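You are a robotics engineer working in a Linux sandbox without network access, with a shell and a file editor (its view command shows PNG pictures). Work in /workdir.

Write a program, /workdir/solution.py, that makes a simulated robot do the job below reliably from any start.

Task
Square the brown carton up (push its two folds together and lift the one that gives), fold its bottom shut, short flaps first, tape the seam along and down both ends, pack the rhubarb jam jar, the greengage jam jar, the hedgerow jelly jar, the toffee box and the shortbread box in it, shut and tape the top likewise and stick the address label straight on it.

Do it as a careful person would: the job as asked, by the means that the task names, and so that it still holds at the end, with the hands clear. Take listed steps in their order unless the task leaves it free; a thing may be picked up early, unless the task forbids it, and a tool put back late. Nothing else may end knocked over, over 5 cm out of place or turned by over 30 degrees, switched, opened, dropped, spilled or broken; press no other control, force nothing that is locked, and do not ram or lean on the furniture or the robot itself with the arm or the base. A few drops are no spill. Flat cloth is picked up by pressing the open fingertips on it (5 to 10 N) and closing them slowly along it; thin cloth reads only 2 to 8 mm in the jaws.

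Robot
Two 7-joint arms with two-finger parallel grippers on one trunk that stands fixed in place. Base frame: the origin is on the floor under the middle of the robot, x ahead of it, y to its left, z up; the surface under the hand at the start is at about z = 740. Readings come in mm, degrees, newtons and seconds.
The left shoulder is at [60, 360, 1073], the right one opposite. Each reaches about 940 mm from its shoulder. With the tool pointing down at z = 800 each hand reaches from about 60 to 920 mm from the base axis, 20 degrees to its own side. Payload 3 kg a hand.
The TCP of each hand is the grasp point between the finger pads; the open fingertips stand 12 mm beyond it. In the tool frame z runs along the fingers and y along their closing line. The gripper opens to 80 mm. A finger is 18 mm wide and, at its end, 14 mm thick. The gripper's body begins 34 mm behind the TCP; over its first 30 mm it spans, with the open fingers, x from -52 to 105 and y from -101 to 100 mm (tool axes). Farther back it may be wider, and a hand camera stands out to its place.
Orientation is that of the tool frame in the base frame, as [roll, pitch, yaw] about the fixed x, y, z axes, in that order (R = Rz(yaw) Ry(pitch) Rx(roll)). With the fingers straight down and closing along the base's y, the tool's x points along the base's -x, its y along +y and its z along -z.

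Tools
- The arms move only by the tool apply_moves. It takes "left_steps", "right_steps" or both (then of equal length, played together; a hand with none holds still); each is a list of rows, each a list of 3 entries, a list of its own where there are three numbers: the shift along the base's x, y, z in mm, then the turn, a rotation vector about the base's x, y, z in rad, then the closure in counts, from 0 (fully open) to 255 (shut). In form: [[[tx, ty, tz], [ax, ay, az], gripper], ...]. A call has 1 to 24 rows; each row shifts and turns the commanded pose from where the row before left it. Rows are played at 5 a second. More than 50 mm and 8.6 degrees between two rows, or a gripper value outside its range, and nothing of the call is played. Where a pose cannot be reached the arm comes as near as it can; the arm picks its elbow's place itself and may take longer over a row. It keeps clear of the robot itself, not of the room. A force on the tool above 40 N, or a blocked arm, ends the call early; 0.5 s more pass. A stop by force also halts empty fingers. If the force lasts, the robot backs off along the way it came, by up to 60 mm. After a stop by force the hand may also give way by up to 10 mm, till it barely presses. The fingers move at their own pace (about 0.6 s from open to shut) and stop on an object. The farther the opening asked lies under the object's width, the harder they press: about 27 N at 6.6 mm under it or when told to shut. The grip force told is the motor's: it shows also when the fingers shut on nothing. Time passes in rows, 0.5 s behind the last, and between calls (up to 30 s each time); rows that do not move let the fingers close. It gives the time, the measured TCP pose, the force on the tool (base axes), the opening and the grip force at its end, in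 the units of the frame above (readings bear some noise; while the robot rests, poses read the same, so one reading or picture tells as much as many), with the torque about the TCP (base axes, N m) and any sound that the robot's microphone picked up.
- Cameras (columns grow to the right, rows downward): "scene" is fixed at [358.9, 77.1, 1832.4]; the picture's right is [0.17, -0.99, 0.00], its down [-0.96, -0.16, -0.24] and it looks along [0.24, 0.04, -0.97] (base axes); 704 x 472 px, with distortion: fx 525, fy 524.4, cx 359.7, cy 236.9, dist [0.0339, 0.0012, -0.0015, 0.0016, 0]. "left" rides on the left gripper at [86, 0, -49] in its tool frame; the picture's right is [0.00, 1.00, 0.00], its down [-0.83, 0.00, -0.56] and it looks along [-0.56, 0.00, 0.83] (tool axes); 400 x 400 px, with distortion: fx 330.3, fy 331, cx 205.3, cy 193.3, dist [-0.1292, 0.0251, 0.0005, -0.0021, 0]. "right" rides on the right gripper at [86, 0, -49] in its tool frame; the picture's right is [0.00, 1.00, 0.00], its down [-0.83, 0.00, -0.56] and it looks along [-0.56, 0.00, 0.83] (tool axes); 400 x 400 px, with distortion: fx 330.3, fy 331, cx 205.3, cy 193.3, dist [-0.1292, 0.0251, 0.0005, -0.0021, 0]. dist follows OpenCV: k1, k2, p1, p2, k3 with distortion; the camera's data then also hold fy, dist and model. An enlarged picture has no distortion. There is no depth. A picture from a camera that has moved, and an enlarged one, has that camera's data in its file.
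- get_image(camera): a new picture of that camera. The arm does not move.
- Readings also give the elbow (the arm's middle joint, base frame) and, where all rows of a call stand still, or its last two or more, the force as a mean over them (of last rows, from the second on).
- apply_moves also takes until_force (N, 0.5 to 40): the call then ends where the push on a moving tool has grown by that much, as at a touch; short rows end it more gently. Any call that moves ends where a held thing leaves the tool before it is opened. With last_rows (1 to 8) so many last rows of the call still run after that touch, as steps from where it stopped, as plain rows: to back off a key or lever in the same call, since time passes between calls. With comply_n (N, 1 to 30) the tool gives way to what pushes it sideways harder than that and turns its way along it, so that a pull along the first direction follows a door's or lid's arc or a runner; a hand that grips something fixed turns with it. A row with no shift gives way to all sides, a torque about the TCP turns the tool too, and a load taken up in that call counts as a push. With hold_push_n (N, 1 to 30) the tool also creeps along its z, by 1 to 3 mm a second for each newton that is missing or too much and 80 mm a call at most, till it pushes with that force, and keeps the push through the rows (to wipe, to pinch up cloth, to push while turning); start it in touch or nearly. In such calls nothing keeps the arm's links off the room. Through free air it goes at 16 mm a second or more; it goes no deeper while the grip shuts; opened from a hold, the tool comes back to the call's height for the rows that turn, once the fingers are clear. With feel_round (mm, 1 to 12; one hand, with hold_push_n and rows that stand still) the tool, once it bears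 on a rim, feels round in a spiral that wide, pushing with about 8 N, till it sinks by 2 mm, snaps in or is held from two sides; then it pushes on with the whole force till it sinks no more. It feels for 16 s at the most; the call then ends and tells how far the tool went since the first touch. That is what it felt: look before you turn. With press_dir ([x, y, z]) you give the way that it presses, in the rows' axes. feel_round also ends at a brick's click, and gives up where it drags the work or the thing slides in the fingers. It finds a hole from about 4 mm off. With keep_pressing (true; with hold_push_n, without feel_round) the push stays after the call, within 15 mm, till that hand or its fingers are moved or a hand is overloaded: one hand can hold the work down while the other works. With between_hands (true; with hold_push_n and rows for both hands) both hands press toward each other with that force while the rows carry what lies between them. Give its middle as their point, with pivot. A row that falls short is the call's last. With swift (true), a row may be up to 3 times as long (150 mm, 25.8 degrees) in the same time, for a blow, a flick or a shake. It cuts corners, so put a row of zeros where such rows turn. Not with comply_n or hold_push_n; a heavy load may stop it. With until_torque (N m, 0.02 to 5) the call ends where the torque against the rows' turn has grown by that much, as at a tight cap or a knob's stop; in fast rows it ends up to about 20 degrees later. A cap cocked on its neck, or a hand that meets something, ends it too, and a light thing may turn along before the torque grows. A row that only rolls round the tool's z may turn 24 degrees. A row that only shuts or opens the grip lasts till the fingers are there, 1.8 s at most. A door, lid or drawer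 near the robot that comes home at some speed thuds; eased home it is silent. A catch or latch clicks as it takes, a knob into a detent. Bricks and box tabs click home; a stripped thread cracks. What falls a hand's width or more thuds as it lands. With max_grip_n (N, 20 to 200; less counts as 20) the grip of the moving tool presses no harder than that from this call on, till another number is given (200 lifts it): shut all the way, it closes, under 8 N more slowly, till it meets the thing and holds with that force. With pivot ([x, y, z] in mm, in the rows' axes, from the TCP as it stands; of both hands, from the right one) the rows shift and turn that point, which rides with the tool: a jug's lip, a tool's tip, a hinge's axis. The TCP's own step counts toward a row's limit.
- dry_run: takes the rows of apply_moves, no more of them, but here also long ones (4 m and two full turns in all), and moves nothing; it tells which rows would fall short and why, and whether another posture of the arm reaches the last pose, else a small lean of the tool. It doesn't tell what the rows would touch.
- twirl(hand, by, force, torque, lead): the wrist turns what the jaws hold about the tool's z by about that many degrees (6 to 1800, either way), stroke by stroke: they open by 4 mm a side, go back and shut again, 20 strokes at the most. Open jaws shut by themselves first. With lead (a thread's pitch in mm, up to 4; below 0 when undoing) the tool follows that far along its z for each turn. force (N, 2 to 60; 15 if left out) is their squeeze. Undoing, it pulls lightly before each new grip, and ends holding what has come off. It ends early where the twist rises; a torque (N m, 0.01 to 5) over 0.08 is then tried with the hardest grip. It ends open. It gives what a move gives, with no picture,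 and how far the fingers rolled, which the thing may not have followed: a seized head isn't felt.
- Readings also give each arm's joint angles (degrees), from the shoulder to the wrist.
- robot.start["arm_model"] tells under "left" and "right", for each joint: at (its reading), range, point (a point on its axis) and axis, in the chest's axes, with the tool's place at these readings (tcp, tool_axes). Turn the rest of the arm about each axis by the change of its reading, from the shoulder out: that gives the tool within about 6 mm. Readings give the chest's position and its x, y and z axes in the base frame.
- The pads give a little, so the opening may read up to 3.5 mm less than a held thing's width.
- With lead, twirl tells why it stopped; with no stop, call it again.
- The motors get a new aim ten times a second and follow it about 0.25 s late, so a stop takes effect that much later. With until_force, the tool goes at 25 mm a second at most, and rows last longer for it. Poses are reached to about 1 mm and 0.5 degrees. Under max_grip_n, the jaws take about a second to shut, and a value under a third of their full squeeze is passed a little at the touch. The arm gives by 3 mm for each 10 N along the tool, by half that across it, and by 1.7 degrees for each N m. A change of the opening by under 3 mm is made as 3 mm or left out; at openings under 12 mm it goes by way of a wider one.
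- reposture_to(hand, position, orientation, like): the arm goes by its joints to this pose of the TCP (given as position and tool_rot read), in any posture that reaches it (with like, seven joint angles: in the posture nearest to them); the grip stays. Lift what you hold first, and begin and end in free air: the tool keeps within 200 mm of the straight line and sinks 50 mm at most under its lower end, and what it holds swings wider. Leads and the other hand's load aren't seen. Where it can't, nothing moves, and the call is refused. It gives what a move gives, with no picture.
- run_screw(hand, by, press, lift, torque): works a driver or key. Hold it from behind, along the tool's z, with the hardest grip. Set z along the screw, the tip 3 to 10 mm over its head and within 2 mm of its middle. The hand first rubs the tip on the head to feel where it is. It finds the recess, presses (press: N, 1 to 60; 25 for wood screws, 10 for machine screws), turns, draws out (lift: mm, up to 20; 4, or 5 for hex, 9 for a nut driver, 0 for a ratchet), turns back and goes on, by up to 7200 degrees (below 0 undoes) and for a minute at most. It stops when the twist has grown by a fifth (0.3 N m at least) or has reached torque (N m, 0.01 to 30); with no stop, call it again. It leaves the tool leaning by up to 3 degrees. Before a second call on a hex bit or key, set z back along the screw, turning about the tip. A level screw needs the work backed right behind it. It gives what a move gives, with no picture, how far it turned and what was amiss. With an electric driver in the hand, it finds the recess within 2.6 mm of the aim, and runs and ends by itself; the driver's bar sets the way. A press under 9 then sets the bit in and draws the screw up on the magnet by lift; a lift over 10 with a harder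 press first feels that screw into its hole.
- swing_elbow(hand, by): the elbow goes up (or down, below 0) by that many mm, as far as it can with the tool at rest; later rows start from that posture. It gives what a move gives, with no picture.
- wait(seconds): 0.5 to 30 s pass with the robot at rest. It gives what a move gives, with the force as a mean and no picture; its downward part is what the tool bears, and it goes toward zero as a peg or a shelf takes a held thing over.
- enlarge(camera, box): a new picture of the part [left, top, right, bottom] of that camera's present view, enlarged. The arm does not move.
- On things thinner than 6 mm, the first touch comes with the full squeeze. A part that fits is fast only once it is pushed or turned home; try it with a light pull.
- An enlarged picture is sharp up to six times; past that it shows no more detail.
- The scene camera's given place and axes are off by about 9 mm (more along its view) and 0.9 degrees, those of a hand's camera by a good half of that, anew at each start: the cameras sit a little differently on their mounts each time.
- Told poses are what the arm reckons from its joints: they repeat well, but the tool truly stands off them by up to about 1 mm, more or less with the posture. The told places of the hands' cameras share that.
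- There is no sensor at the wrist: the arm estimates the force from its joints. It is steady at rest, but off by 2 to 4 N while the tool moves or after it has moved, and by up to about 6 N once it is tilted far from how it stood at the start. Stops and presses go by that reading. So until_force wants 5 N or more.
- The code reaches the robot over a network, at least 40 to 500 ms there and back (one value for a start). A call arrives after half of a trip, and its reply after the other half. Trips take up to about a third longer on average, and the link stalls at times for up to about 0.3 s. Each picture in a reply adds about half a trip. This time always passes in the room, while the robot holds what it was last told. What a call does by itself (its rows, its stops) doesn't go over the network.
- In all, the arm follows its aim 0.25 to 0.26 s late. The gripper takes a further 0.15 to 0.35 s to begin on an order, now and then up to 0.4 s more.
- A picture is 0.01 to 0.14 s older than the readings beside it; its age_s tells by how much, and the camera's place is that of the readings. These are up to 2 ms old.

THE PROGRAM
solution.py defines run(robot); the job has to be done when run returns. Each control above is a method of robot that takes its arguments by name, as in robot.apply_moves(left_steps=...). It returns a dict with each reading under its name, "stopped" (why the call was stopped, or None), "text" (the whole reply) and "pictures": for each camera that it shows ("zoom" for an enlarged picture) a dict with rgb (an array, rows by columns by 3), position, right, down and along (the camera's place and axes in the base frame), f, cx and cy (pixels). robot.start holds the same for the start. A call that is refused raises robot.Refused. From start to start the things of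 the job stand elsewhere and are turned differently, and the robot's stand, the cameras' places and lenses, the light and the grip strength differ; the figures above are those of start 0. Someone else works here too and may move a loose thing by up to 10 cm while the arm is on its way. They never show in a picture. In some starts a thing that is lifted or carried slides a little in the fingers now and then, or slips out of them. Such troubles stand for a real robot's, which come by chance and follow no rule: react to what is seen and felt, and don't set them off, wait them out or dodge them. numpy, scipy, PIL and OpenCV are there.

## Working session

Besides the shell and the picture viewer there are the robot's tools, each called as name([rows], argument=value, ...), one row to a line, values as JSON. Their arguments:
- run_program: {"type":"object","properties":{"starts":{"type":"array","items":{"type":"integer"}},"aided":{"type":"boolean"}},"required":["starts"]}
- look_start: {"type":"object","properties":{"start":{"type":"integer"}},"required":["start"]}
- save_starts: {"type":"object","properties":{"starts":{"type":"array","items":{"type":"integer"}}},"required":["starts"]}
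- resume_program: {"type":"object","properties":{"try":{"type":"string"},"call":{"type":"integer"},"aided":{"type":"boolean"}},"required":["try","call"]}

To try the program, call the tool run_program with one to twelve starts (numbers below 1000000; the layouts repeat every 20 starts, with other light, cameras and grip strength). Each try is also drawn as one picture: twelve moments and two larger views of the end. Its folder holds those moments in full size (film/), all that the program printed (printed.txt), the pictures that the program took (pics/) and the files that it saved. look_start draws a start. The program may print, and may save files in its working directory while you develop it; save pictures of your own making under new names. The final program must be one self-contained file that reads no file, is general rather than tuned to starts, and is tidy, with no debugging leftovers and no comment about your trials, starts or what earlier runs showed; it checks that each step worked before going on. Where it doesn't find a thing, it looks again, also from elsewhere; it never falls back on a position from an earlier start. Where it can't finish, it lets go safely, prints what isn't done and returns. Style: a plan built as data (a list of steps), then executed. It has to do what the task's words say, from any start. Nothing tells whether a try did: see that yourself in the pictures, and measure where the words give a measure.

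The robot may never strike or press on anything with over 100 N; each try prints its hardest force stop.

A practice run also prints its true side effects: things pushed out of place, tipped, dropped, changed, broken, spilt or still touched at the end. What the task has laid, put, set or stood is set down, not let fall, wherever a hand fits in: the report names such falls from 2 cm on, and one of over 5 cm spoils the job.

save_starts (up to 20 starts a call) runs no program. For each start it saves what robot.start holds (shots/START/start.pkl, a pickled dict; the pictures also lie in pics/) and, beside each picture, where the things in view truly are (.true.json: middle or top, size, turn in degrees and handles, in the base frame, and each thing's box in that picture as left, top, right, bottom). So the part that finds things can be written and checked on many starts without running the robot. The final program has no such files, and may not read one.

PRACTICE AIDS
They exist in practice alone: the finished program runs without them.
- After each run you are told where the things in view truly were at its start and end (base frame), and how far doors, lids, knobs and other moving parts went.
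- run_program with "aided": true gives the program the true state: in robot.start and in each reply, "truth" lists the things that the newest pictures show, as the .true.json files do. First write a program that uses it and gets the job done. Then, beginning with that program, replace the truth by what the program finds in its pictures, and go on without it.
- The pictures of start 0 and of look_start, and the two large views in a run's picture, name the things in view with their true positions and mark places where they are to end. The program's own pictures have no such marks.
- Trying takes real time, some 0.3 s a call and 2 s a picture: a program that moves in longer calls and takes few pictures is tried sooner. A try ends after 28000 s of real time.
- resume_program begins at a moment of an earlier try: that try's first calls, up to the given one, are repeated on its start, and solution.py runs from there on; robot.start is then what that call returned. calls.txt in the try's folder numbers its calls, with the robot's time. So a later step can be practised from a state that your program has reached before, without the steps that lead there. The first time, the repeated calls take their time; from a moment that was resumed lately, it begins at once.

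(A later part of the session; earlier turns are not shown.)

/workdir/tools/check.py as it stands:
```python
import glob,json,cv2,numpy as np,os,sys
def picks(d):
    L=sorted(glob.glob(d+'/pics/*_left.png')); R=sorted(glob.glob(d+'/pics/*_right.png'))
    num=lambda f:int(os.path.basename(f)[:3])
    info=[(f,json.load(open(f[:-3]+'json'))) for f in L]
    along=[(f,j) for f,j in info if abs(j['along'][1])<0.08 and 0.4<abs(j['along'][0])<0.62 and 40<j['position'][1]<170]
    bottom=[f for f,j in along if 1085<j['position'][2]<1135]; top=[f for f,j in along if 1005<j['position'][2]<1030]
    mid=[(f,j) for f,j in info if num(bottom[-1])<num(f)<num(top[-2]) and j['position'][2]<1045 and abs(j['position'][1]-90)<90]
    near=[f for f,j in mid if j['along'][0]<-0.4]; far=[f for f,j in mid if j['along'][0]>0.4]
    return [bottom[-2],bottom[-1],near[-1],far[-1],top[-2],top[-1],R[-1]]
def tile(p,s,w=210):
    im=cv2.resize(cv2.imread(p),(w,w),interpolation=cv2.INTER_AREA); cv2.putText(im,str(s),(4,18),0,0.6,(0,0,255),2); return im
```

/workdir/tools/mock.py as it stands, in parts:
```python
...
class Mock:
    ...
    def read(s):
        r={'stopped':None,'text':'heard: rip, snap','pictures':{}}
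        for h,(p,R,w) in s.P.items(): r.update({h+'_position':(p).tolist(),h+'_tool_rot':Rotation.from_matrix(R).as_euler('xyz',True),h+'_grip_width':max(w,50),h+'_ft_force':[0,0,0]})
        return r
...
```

View /workdir/view/a.png

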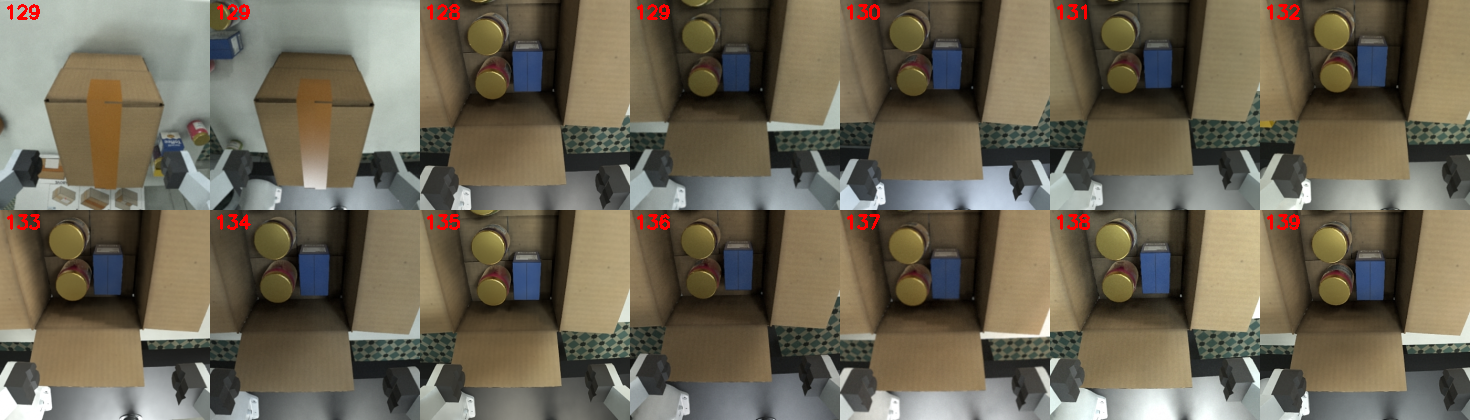

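run_program(starts=[141,142,148,152])

```text
start 141: the program ran to its end; ended at 1295 s after 482 calls; force stops 0; side effects: none; picture: runs/102_start141/film.png
truly, at the start (base frame, mm): brown carton middle [640.0, 162.0, 742.0], turned -90.0 degrees; rhubarb jam jar middle [594.0, 357.0, 771.0], turned -98.0 degrees; brown carton inside top [596.0, 162.0, 823.0], turned -90.0 degrees; greengage jam jar middle [315.0, 459.0, 771.0], turned 161.0 degrees; hedgerow jelly jar middle [414.0, 37.0, 771.0], turned 115.0 degrees; toffee box middle [432.0, 256.0, 770.0], turned 162.0 degrees; shortbread box middle [735.0, 351.0, 767.0], turned 132.0 degrees; address label middle [569.0, -377.0, 815.0], turned -90.0 degrees; brown carton back bottom flap middle [550.0, 1.0, 751.0], turned to 0.0 degrees (shut 90.0, open 0.0); red tape gun middle [544.0, -187.0, 769.0], turned 17.0 degrees; brown carton back wall middle [641.0, 2.0, 751.0], turned to 178.0 degrees (shut 90.0, open 0.0); brown carton front bottom flap middle [549.0, 161.0, 742.0], turned to 0.0 degrees (shut 90.0, open 0.0); brown carton left bottom flap middle [552.0, 196.0, 748.0], turned to 0.0 degrees (shut 90.0, open 0.0)
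truly, at the end (base frame, mm): brown carton middle [546.0, 185.0, 792.0], turned -1.0 degrees; address label middle [536.0, 68.0, 845.0], turned -91.0 degrees; label feeder middle [595.0, -377.0, 777.0], turned -90.0 degrees; brown carton front top flap middle [545.0, 145.0, 843.0], turned to 90.2 degrees (shut 90.0, open 0.0); brown carton left top flap middle [470.0, 106.0, 839.0], turned to 90.0 degrees (shut 90.0, open 0.0); red tape gun middle [553.0, -195.0, 769.0], turned 16.0 degrees; brown carton left wall middle [429.0, 105.0, 792.0], turned to 88.7 degrees (shut 90.0, open 0.0); brown carton right top flap middle [622.0, 102.0, 839.0], turned to 90.0 degrees (shut 90.0, open 0.0); brown carton back top flap middle [547.0, 62.0, 843.0], turned to 90.2 degrees (shut 90.0, open 0.0)
truly, parts that move: brown carton back bottom flap turns from 90 (shut) to 0 (open) degrees: 0 at the start, -0.3 to 90.3 on the way, 90 at the end; brown carton back wall turns from 90 (shut) to 0 (open) degrees: 178 at the start, 50.2 to 178 on the way, 91.3 at the end; brown carton front bottom flap turns from 90 (shut) to 0 (open) degrees: 0 at the start, 0 to 90.3 on the way, 90 at the end; brown carton left bottom flap turns from 90 (shut) to 0 (open) degrees: 0 at the start, 0 to 142 on the way, 89.7 at the end; brown carton left wall turns from 90 (shut) to 0 (open) degrees: 2 at the start, 2 to 129.8 on the way, 88.7 at the end; brown carton left top flap turns from 90 (shut) to 0 (open) degrees: 0 at the start, -25.6 to 107.3 on the way, 90 at the end; brown carton front top flap turns from 90 (shut) to 0 (open) degrees: 0 at the start, -139.8 to 90.3 on the way, 90.2 at the end; brown carton back top flap turns from 90 (shut) to 0 (open) degrees: 0 at the start, -139.3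 to 90.3 on the way, 90.2 at the end
The carton is packed, taped and labelled.

start 142: the program ran to its end; ended at 1416 s after 526 calls; force stops 0; side effects: none; picture: runs/102_start142/film.png
truly, at the start (base frame, mm): brown carton middle [595.0, -5.0, 742.0], turned -90.0 degrees; rhubarb jam jar middle [456.0, 200.0, 771.0], turned -66.0 degrees; brown carton inside top [550.0, -5.0, 823.0], turned -90.0 degrees; greengage jam jar middle [794.0, 251.0, 771.0], turned 114.0 degrees; hedgerow jelly jar middle [548.0, 253.0, 771.0], turned -152.0 degrees; toffee box middle [800.0, 90.0, 770.0], turned 20.0 degrees; shortbread box middle [628.0, 288.0, 767.0], turned 106.0 degrees; address label middle [685.0, -520.0, 815.0], turned -90.0 degrees; brown carton back wall middle [595.0, -165.0, 751.0], turned to 178.0 degrees (shut 90.0, open 0.0); brown carton back bottom flap middle [504.0, -165.0, 751.0], turned to 0.0 degrees (shut 90.0, open 0.0); brown carton back top flap middle [686.0, -165.0, 751.0], turned to 0.0 degrees (shut 90.0, open 0.0); brown carton left wall middle [595.0, 30.0, 748.0], turned to 2.0 degrees (shut 90.0, open 0.0); brown carton left top flap middle [682.0, 30.0, 748.0], turned to 0.0 degrees (shut 90.0, open 0.0); brown carton left bottom flap middle [508.0, 30.0, 748.0], turned to 0.0 degrees (shut 90.0, open 0.0); red tape gun middle [619.0, -373.0, 769.0], turned 5.0 degrees; brown carton front top flap middle [686.0, -5.0, 742.0], turned to 0.0 degrees (shut 90.0, open 0.0)
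truly, at the end (base frame, mm): brown carton middle [542.0, 151.0, 792.0], turned 1.0 degrees; address label middle [543.0, 32.0, 845.0], turned -89.0 degrees; red tape gun middle [622.0, -370.0, 769.0], turned 5.0 degrees; brown carton front top flap middle [542.0, 110.0, 843.0], turned to 90.2 degrees (shut 90.0, open 0.0); brown carton left top flap middle [468.0, 69.0, 839.0], turned to 89.9 degrees (shut 90.0, open 0.0); label feeder middle [711.0, -520.0, 777.0], turned -90.0 degrees
truly, parts that move: brown carton back wall turns from 90 (shut) to 0 (open) degrees: 178 at the start, 49.5 to 178 on the way, 91.3 at the end; brown carton back bottom flap turns from 90 (shut) to 0 (open) degrees: 0 at the start, -0.3 to 90.3 on the way, 90 at the end; brown carton back top flap turns from 90 (shut) to 0 (open) degrees: 0 at the start, -139.2 to 90.3 on the way, 90.2 at the end; brown carton left wall turns from 90 (shut) to 0 (open) degrees: 2 at the start, 2 to 130.5 on the way, 88.7 at the end; brown carton left top flap turns from 90 (shut) to 0 (open) degrees: 0 at the start, -25.9 to 106.8 on the way, 89.9 at the end; brown carton left bottom flap turns from 90 (shut) to 0 (open) degrees: 0 at the start, 0 to 140.8 on the way, 89.7 at the end; brown carton front top flap turns from 90 (shut) to 0 (open) degrees: 0 at the start, -138.7 to 90.3 on the way, 90.2 at the end; brown carton front bottom flap turns from 90 (shut) to 0 (open) degrees: 0 at the start, 0 to 90.3 on the way, 90 at the end
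put the tape gun back: stopped in row 2 (right hand): the held thing left the tool
pack the shortbread box: stopped in row 2 (left hand): the force on the tool changed by as much as was asked
The carton is packed, taped and labelled.

start 148: the program ran to its end; ended at 1614 s after 627 calls; force stops 0; side effects: none; picture: runs/102_start148/film.png
truly, at the start (base frame, mm): brown carton middle [481.0, 81.0, 742.0], turned -71.0 degrees; rhubarb jam jar middle [578.0, 411.0, 771.0], turned 45.0 degrees; brown carton inside top [439.0, 66.0, 823.0], turned -71.0 degrees; greengage jam jar middle [456.0, 341.0, 771.0], turned -47.0 degrees; hedgerow jelly jar middle [707.0, -53.0, 771.0], turned -180.0 degrees; toffee box middle [723.0, 356.0, 770.0], turned 65.0 degrees; shortbread box middle [680.0, 214.0, 767.0], turned 37.0 degrees; address label middle [554.0, -471.0, 815.0], turned -90.0 degrees; red tape gun middle [566.0, -307.0, 769.0], turned 6.0 degrees; brown carton right top flap middle [628.0, -74.0, 745.0], turned to -0.0 degrees (shut 90.0, open 0.0); brown carton back top flap middle [620.0, -40.0, 751.0], turned to 0.0 degrees (shut 90.0, open 0.0); brown carton back wall middle [534.0, -70.0, 751.0], turned to 178.0 degrees (shut 90.0, open 0.0); brown carton back bottom flap middle [448.0, -100.0, 751.0], turned to 0.0 degrees (shut 90.0, open 0.0); label feeder middle [580.0, -471.0, 777.0], turned -90.0 degrees; carton leaflet middle [879.0, 43.0, 873.0], turned -96.0 degrees; brown carton left top flap middle [552.0, 143.0, 748.0], turned to 0.0 degrees (shut 90.0, open 0.0)
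truly, at the end (base frame, mm): brown carton middle [544.0, 184.0, 792.0], turned 0.0 degrees; address label middle [535.0, 65.0, 845.0], turned -91.0 degrees; label feeder middle [580.0, -471.0, 777.0], turned -90.0 degrees; brown carton front top flap middle [544.0, 143.0, 843.0], turned to 90.2 degrees (shut 90.0, open 0.0); red tape gun middle [571.0, -308.0, 769.0], turned 6.0 degrees; brown carton left top flap middle [468.0, 103.0, 839.0], turned to 89.9 degrees (shut 90.0, open 0.0); brown carton left wall middle [428.0, 103.0, 792.0], turned to 89.1 degrees (shut 90.0, open 0.0); brown carton right top flap middle [621.0, 101.0, 839.0], turned to 89.9 degrees (shut 90.0, open 0.0); brown carton back top flap middle [546.0, 61.0, 843.0], turned to 90.2 degrees (shut 90.0, open 0.0)
truly, parts that move: brown carton right top flap turns from 90 (shut) to 0 (open) degrees: -0 at the start, -25 to 107 on the way, 89.9 at the end; brown carton back top flap turns from 90 (shut) to 0 (open) degrees: 0 at the start, -139.1 to 90.3 on the way, 90.2 at the end; brown carton back wall turns from 90 (shut) to 0 (open) degrees: 178 at the start, 49.5 to 178 on the way, 90.9 at the end; brown carton back bottom flap turns from 90 (shut) to 0 (open) degrees: 0 at the start, -0.3 to 90.3 on the way, 90 at the end; brown carton left top flap turns from 90 (shut) to 0 (open) degrees: 0 at the start, -25.5 to 105.8 on the way, 89.9 at the end; brown carton left wall turns from 90 (shut) to 0 (open) degrees: 2 at the start, 2 to 130.5 on the way, 89.1 at the end; brown carton front top flap turns from 90 (shut) to 0 (open) degrees: 0 at the start, -138.3 to 90.3 on the way, 90.2 at the end; brown carton left bottom flap turns from 90 (shut) to 0 (open) degrees: 0 at the start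, 0 to 140.6 on the way, 89.7 at the end
clear the work spot: the greengage jam jar is not between the fingers
tape the bottom: the tape does not unroll
tape the bottom: the tape does not take on the far end
tape the bottom: the tape does not unroll
pack the shortbread box: stopped in row 4 (left hand): the held thing left the tool
The carton is packed, taped and labelled.

start 152: the program ran to its end; ended at 1119 s after 459 calls; force stops 0; side effects: none; picture: runs/102_start152/film.png
truly, at the start (base frame, mm): brown carton middle [488.0, 75.0, 742.0], turned -81.0 degrees; rhubarb jam jar middle [686.0, 273.0, 771.0], turned 56.0 degrees; brown carton inside top [444.0, 68.0, 823.0], turned -81.0 degrees; greengage jam jar middle [439.0, 388.0, 771.0], turned 173.0 degrees; hedgerow jelly jar middle [584.0, 382.0, 771.0], turned 67.0 degrees; toffee box middle [675.0, 177.0, 770.0], turned -125.0 degrees; shortbread box middle [388.0, 311.0, 767.0], turned -21.0 degrees; address label middle [591.0, -477.0, 815.0], turned -90.0 degrees; brown carton back wall middle [513.0, -83.0, 751.0], turned to 178.0 degrees (shut 90.0, open 0.0); brown carton back bottom flap middle [423.0, -97.0, 751.0], turned to 0.0 degrees (shut 90.0, open 0.0); brown carton back top flap middle [603.0, -69.0, 751.0], turned to 0.0 degrees (shut 90.0, open 0.0); red tape gun middle [544.0, -313.0, 769.0], turned 0.0 degrees; brown carton front bottom flap middle [398.0, 61.0, 742.0], turned to 0.0 degrees (shut 90.0, open 0.0); brown carton front top flap middle [578.0, 89.0, 742.0], turned to 0.0 degrees (shut 90.0, open 0.0); brown carton left wall middle [483.0, 110.0, 748.0], turned to 2.0 degrees (shut 90.0, open 0.0); brown carton left bottom flap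 middle [396.0, 96.0, 748.0], turned to 0.0 degrees (shut 90.0, open 0.0)
truly, at the end (base frame, mm): brown carton middle [530.0, 181.0, 792.0], turned 1.0 degrees; address label middle [530.0, 60.0, 845.0], turned -89.0 degrees; red tape gun middle [548.0, -318.0, 769.0], turned 1.0 degrees; brown carton front top flap middle [531.0, 140.0, 843.0], turned to 90.2 degrees (shut 90.0, open 0.0); label feeder middle [617.0, -477.0, 777.0], turned -90.0 degrees; brown carton left top flap middle [457.0, 99.0, 839.0], turned to 90.0 degrees (shut 90.0, open 0.0); brown carton right top flap middle [610.0, 99.0, 839.0], turned to 90.0 degrees (shut 90.0, open 0.0); brown carton left wall middle [417.0, 97.0, 792.0], turned to 88.7 degrees (shut 90.0, open 0.0); brown carton back top flap middle [536.0, 58.0, 843.0], turned to 90.2 degrees (shut 90.0, open 0.0)
truly, parts that move: brown carton back wall turns from 90 (shut) to 0 (open) degrees: 178 at the start, 49 to 178 on the way, 91.4 at the end; brown carton back bottom flap turns from 90 (shut) to 0 (open) degrees: 0 at the start, -0.3 to 90.3 on the way, 90 at the end; brown carton back top flap turns from 90 (shut) to 0 (open) degrees: 0 at the start, -140 to 90.3 on the way, 90.2 at the end; brown carton front bottom flap turns from 90 (shut) to 0 (open) degrees: 0 at the start, 0 to 90.3 on the way, 90 at the end; brown carton front top flap turns from 90 (shut) to 0 (open) degrees: 0 at the start, -138.4 to 90.3 on the way, 90.2 at the end; brown carton left wall turns from 90 (shut) to 0 (open) degrees: 2 at the start, 2 to 131 on the way, 88.7 at the end; brown carton left bottom flap turns from 90 (shut) to 0 (open) degrees: 0 at the start, 0 to 141 on the way, 89.7 at the end; brown carton left top flap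 turns from 90 (shut) to 0 (open) degrees: 0 at the start, -25.5 to 105.4 on the way, 90 at the end
clear the work spot: stopped in row 2 (left hand): the force on the tool changed by as much as was asked
The carton is packed, taped and labelled.
```

```bash
cd /workdir && cmp solution.py runs/102_start141/solution.py && echo "final file = tested file" && python3 - <<'EOF'
exec(open('/workdir/tools/check.py').read())
cv2.imwrite('/workdir/view/a.png',np.vstack([np.hstack([tile(p,s) for p in picks(f'/workdir/runs/102_start{s}')]) for s in (141,142,148,152)]))
EOF
```

```text
final file = tested file
```

View /workdir/view/a.png

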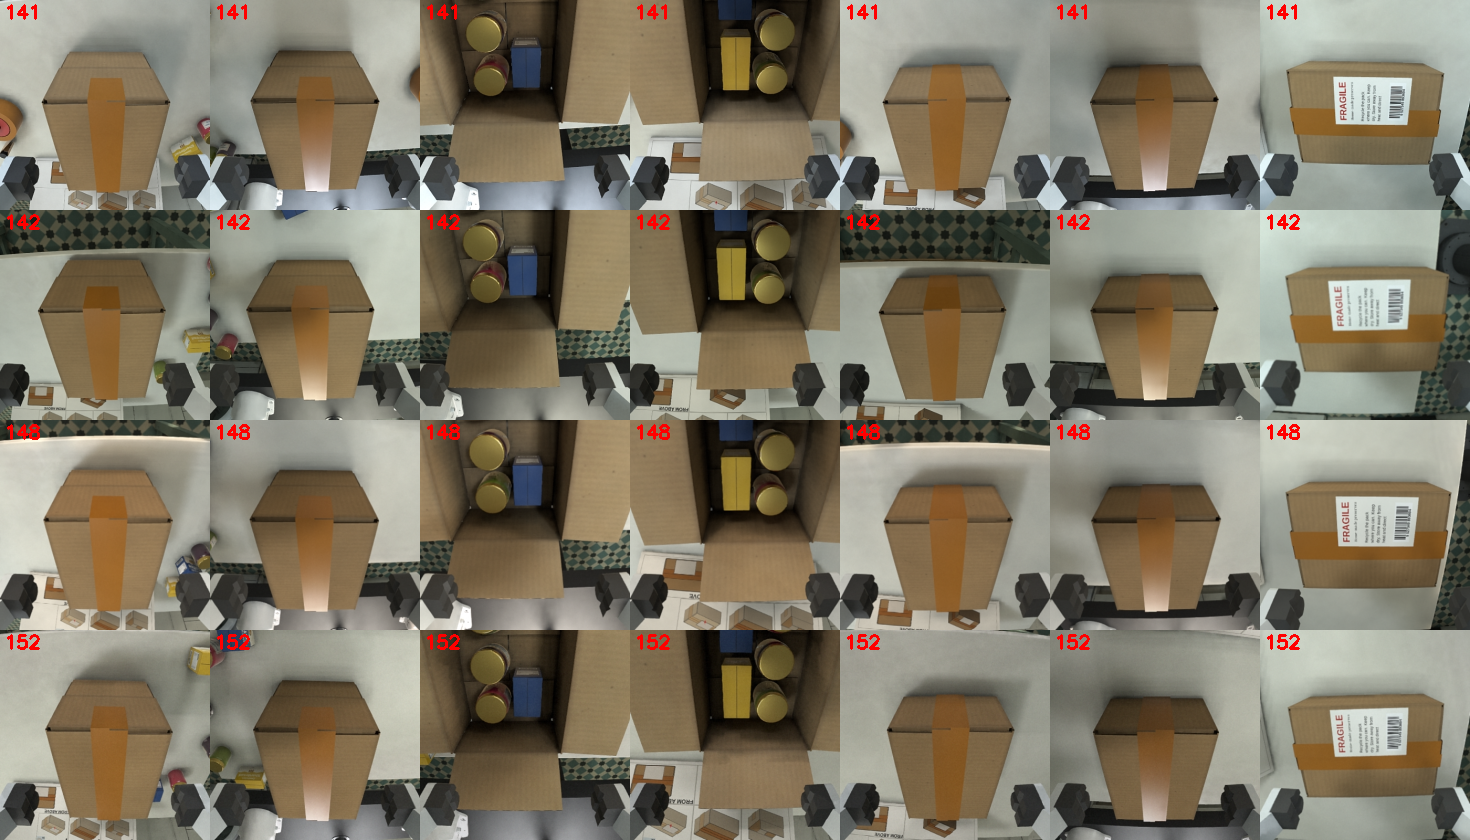

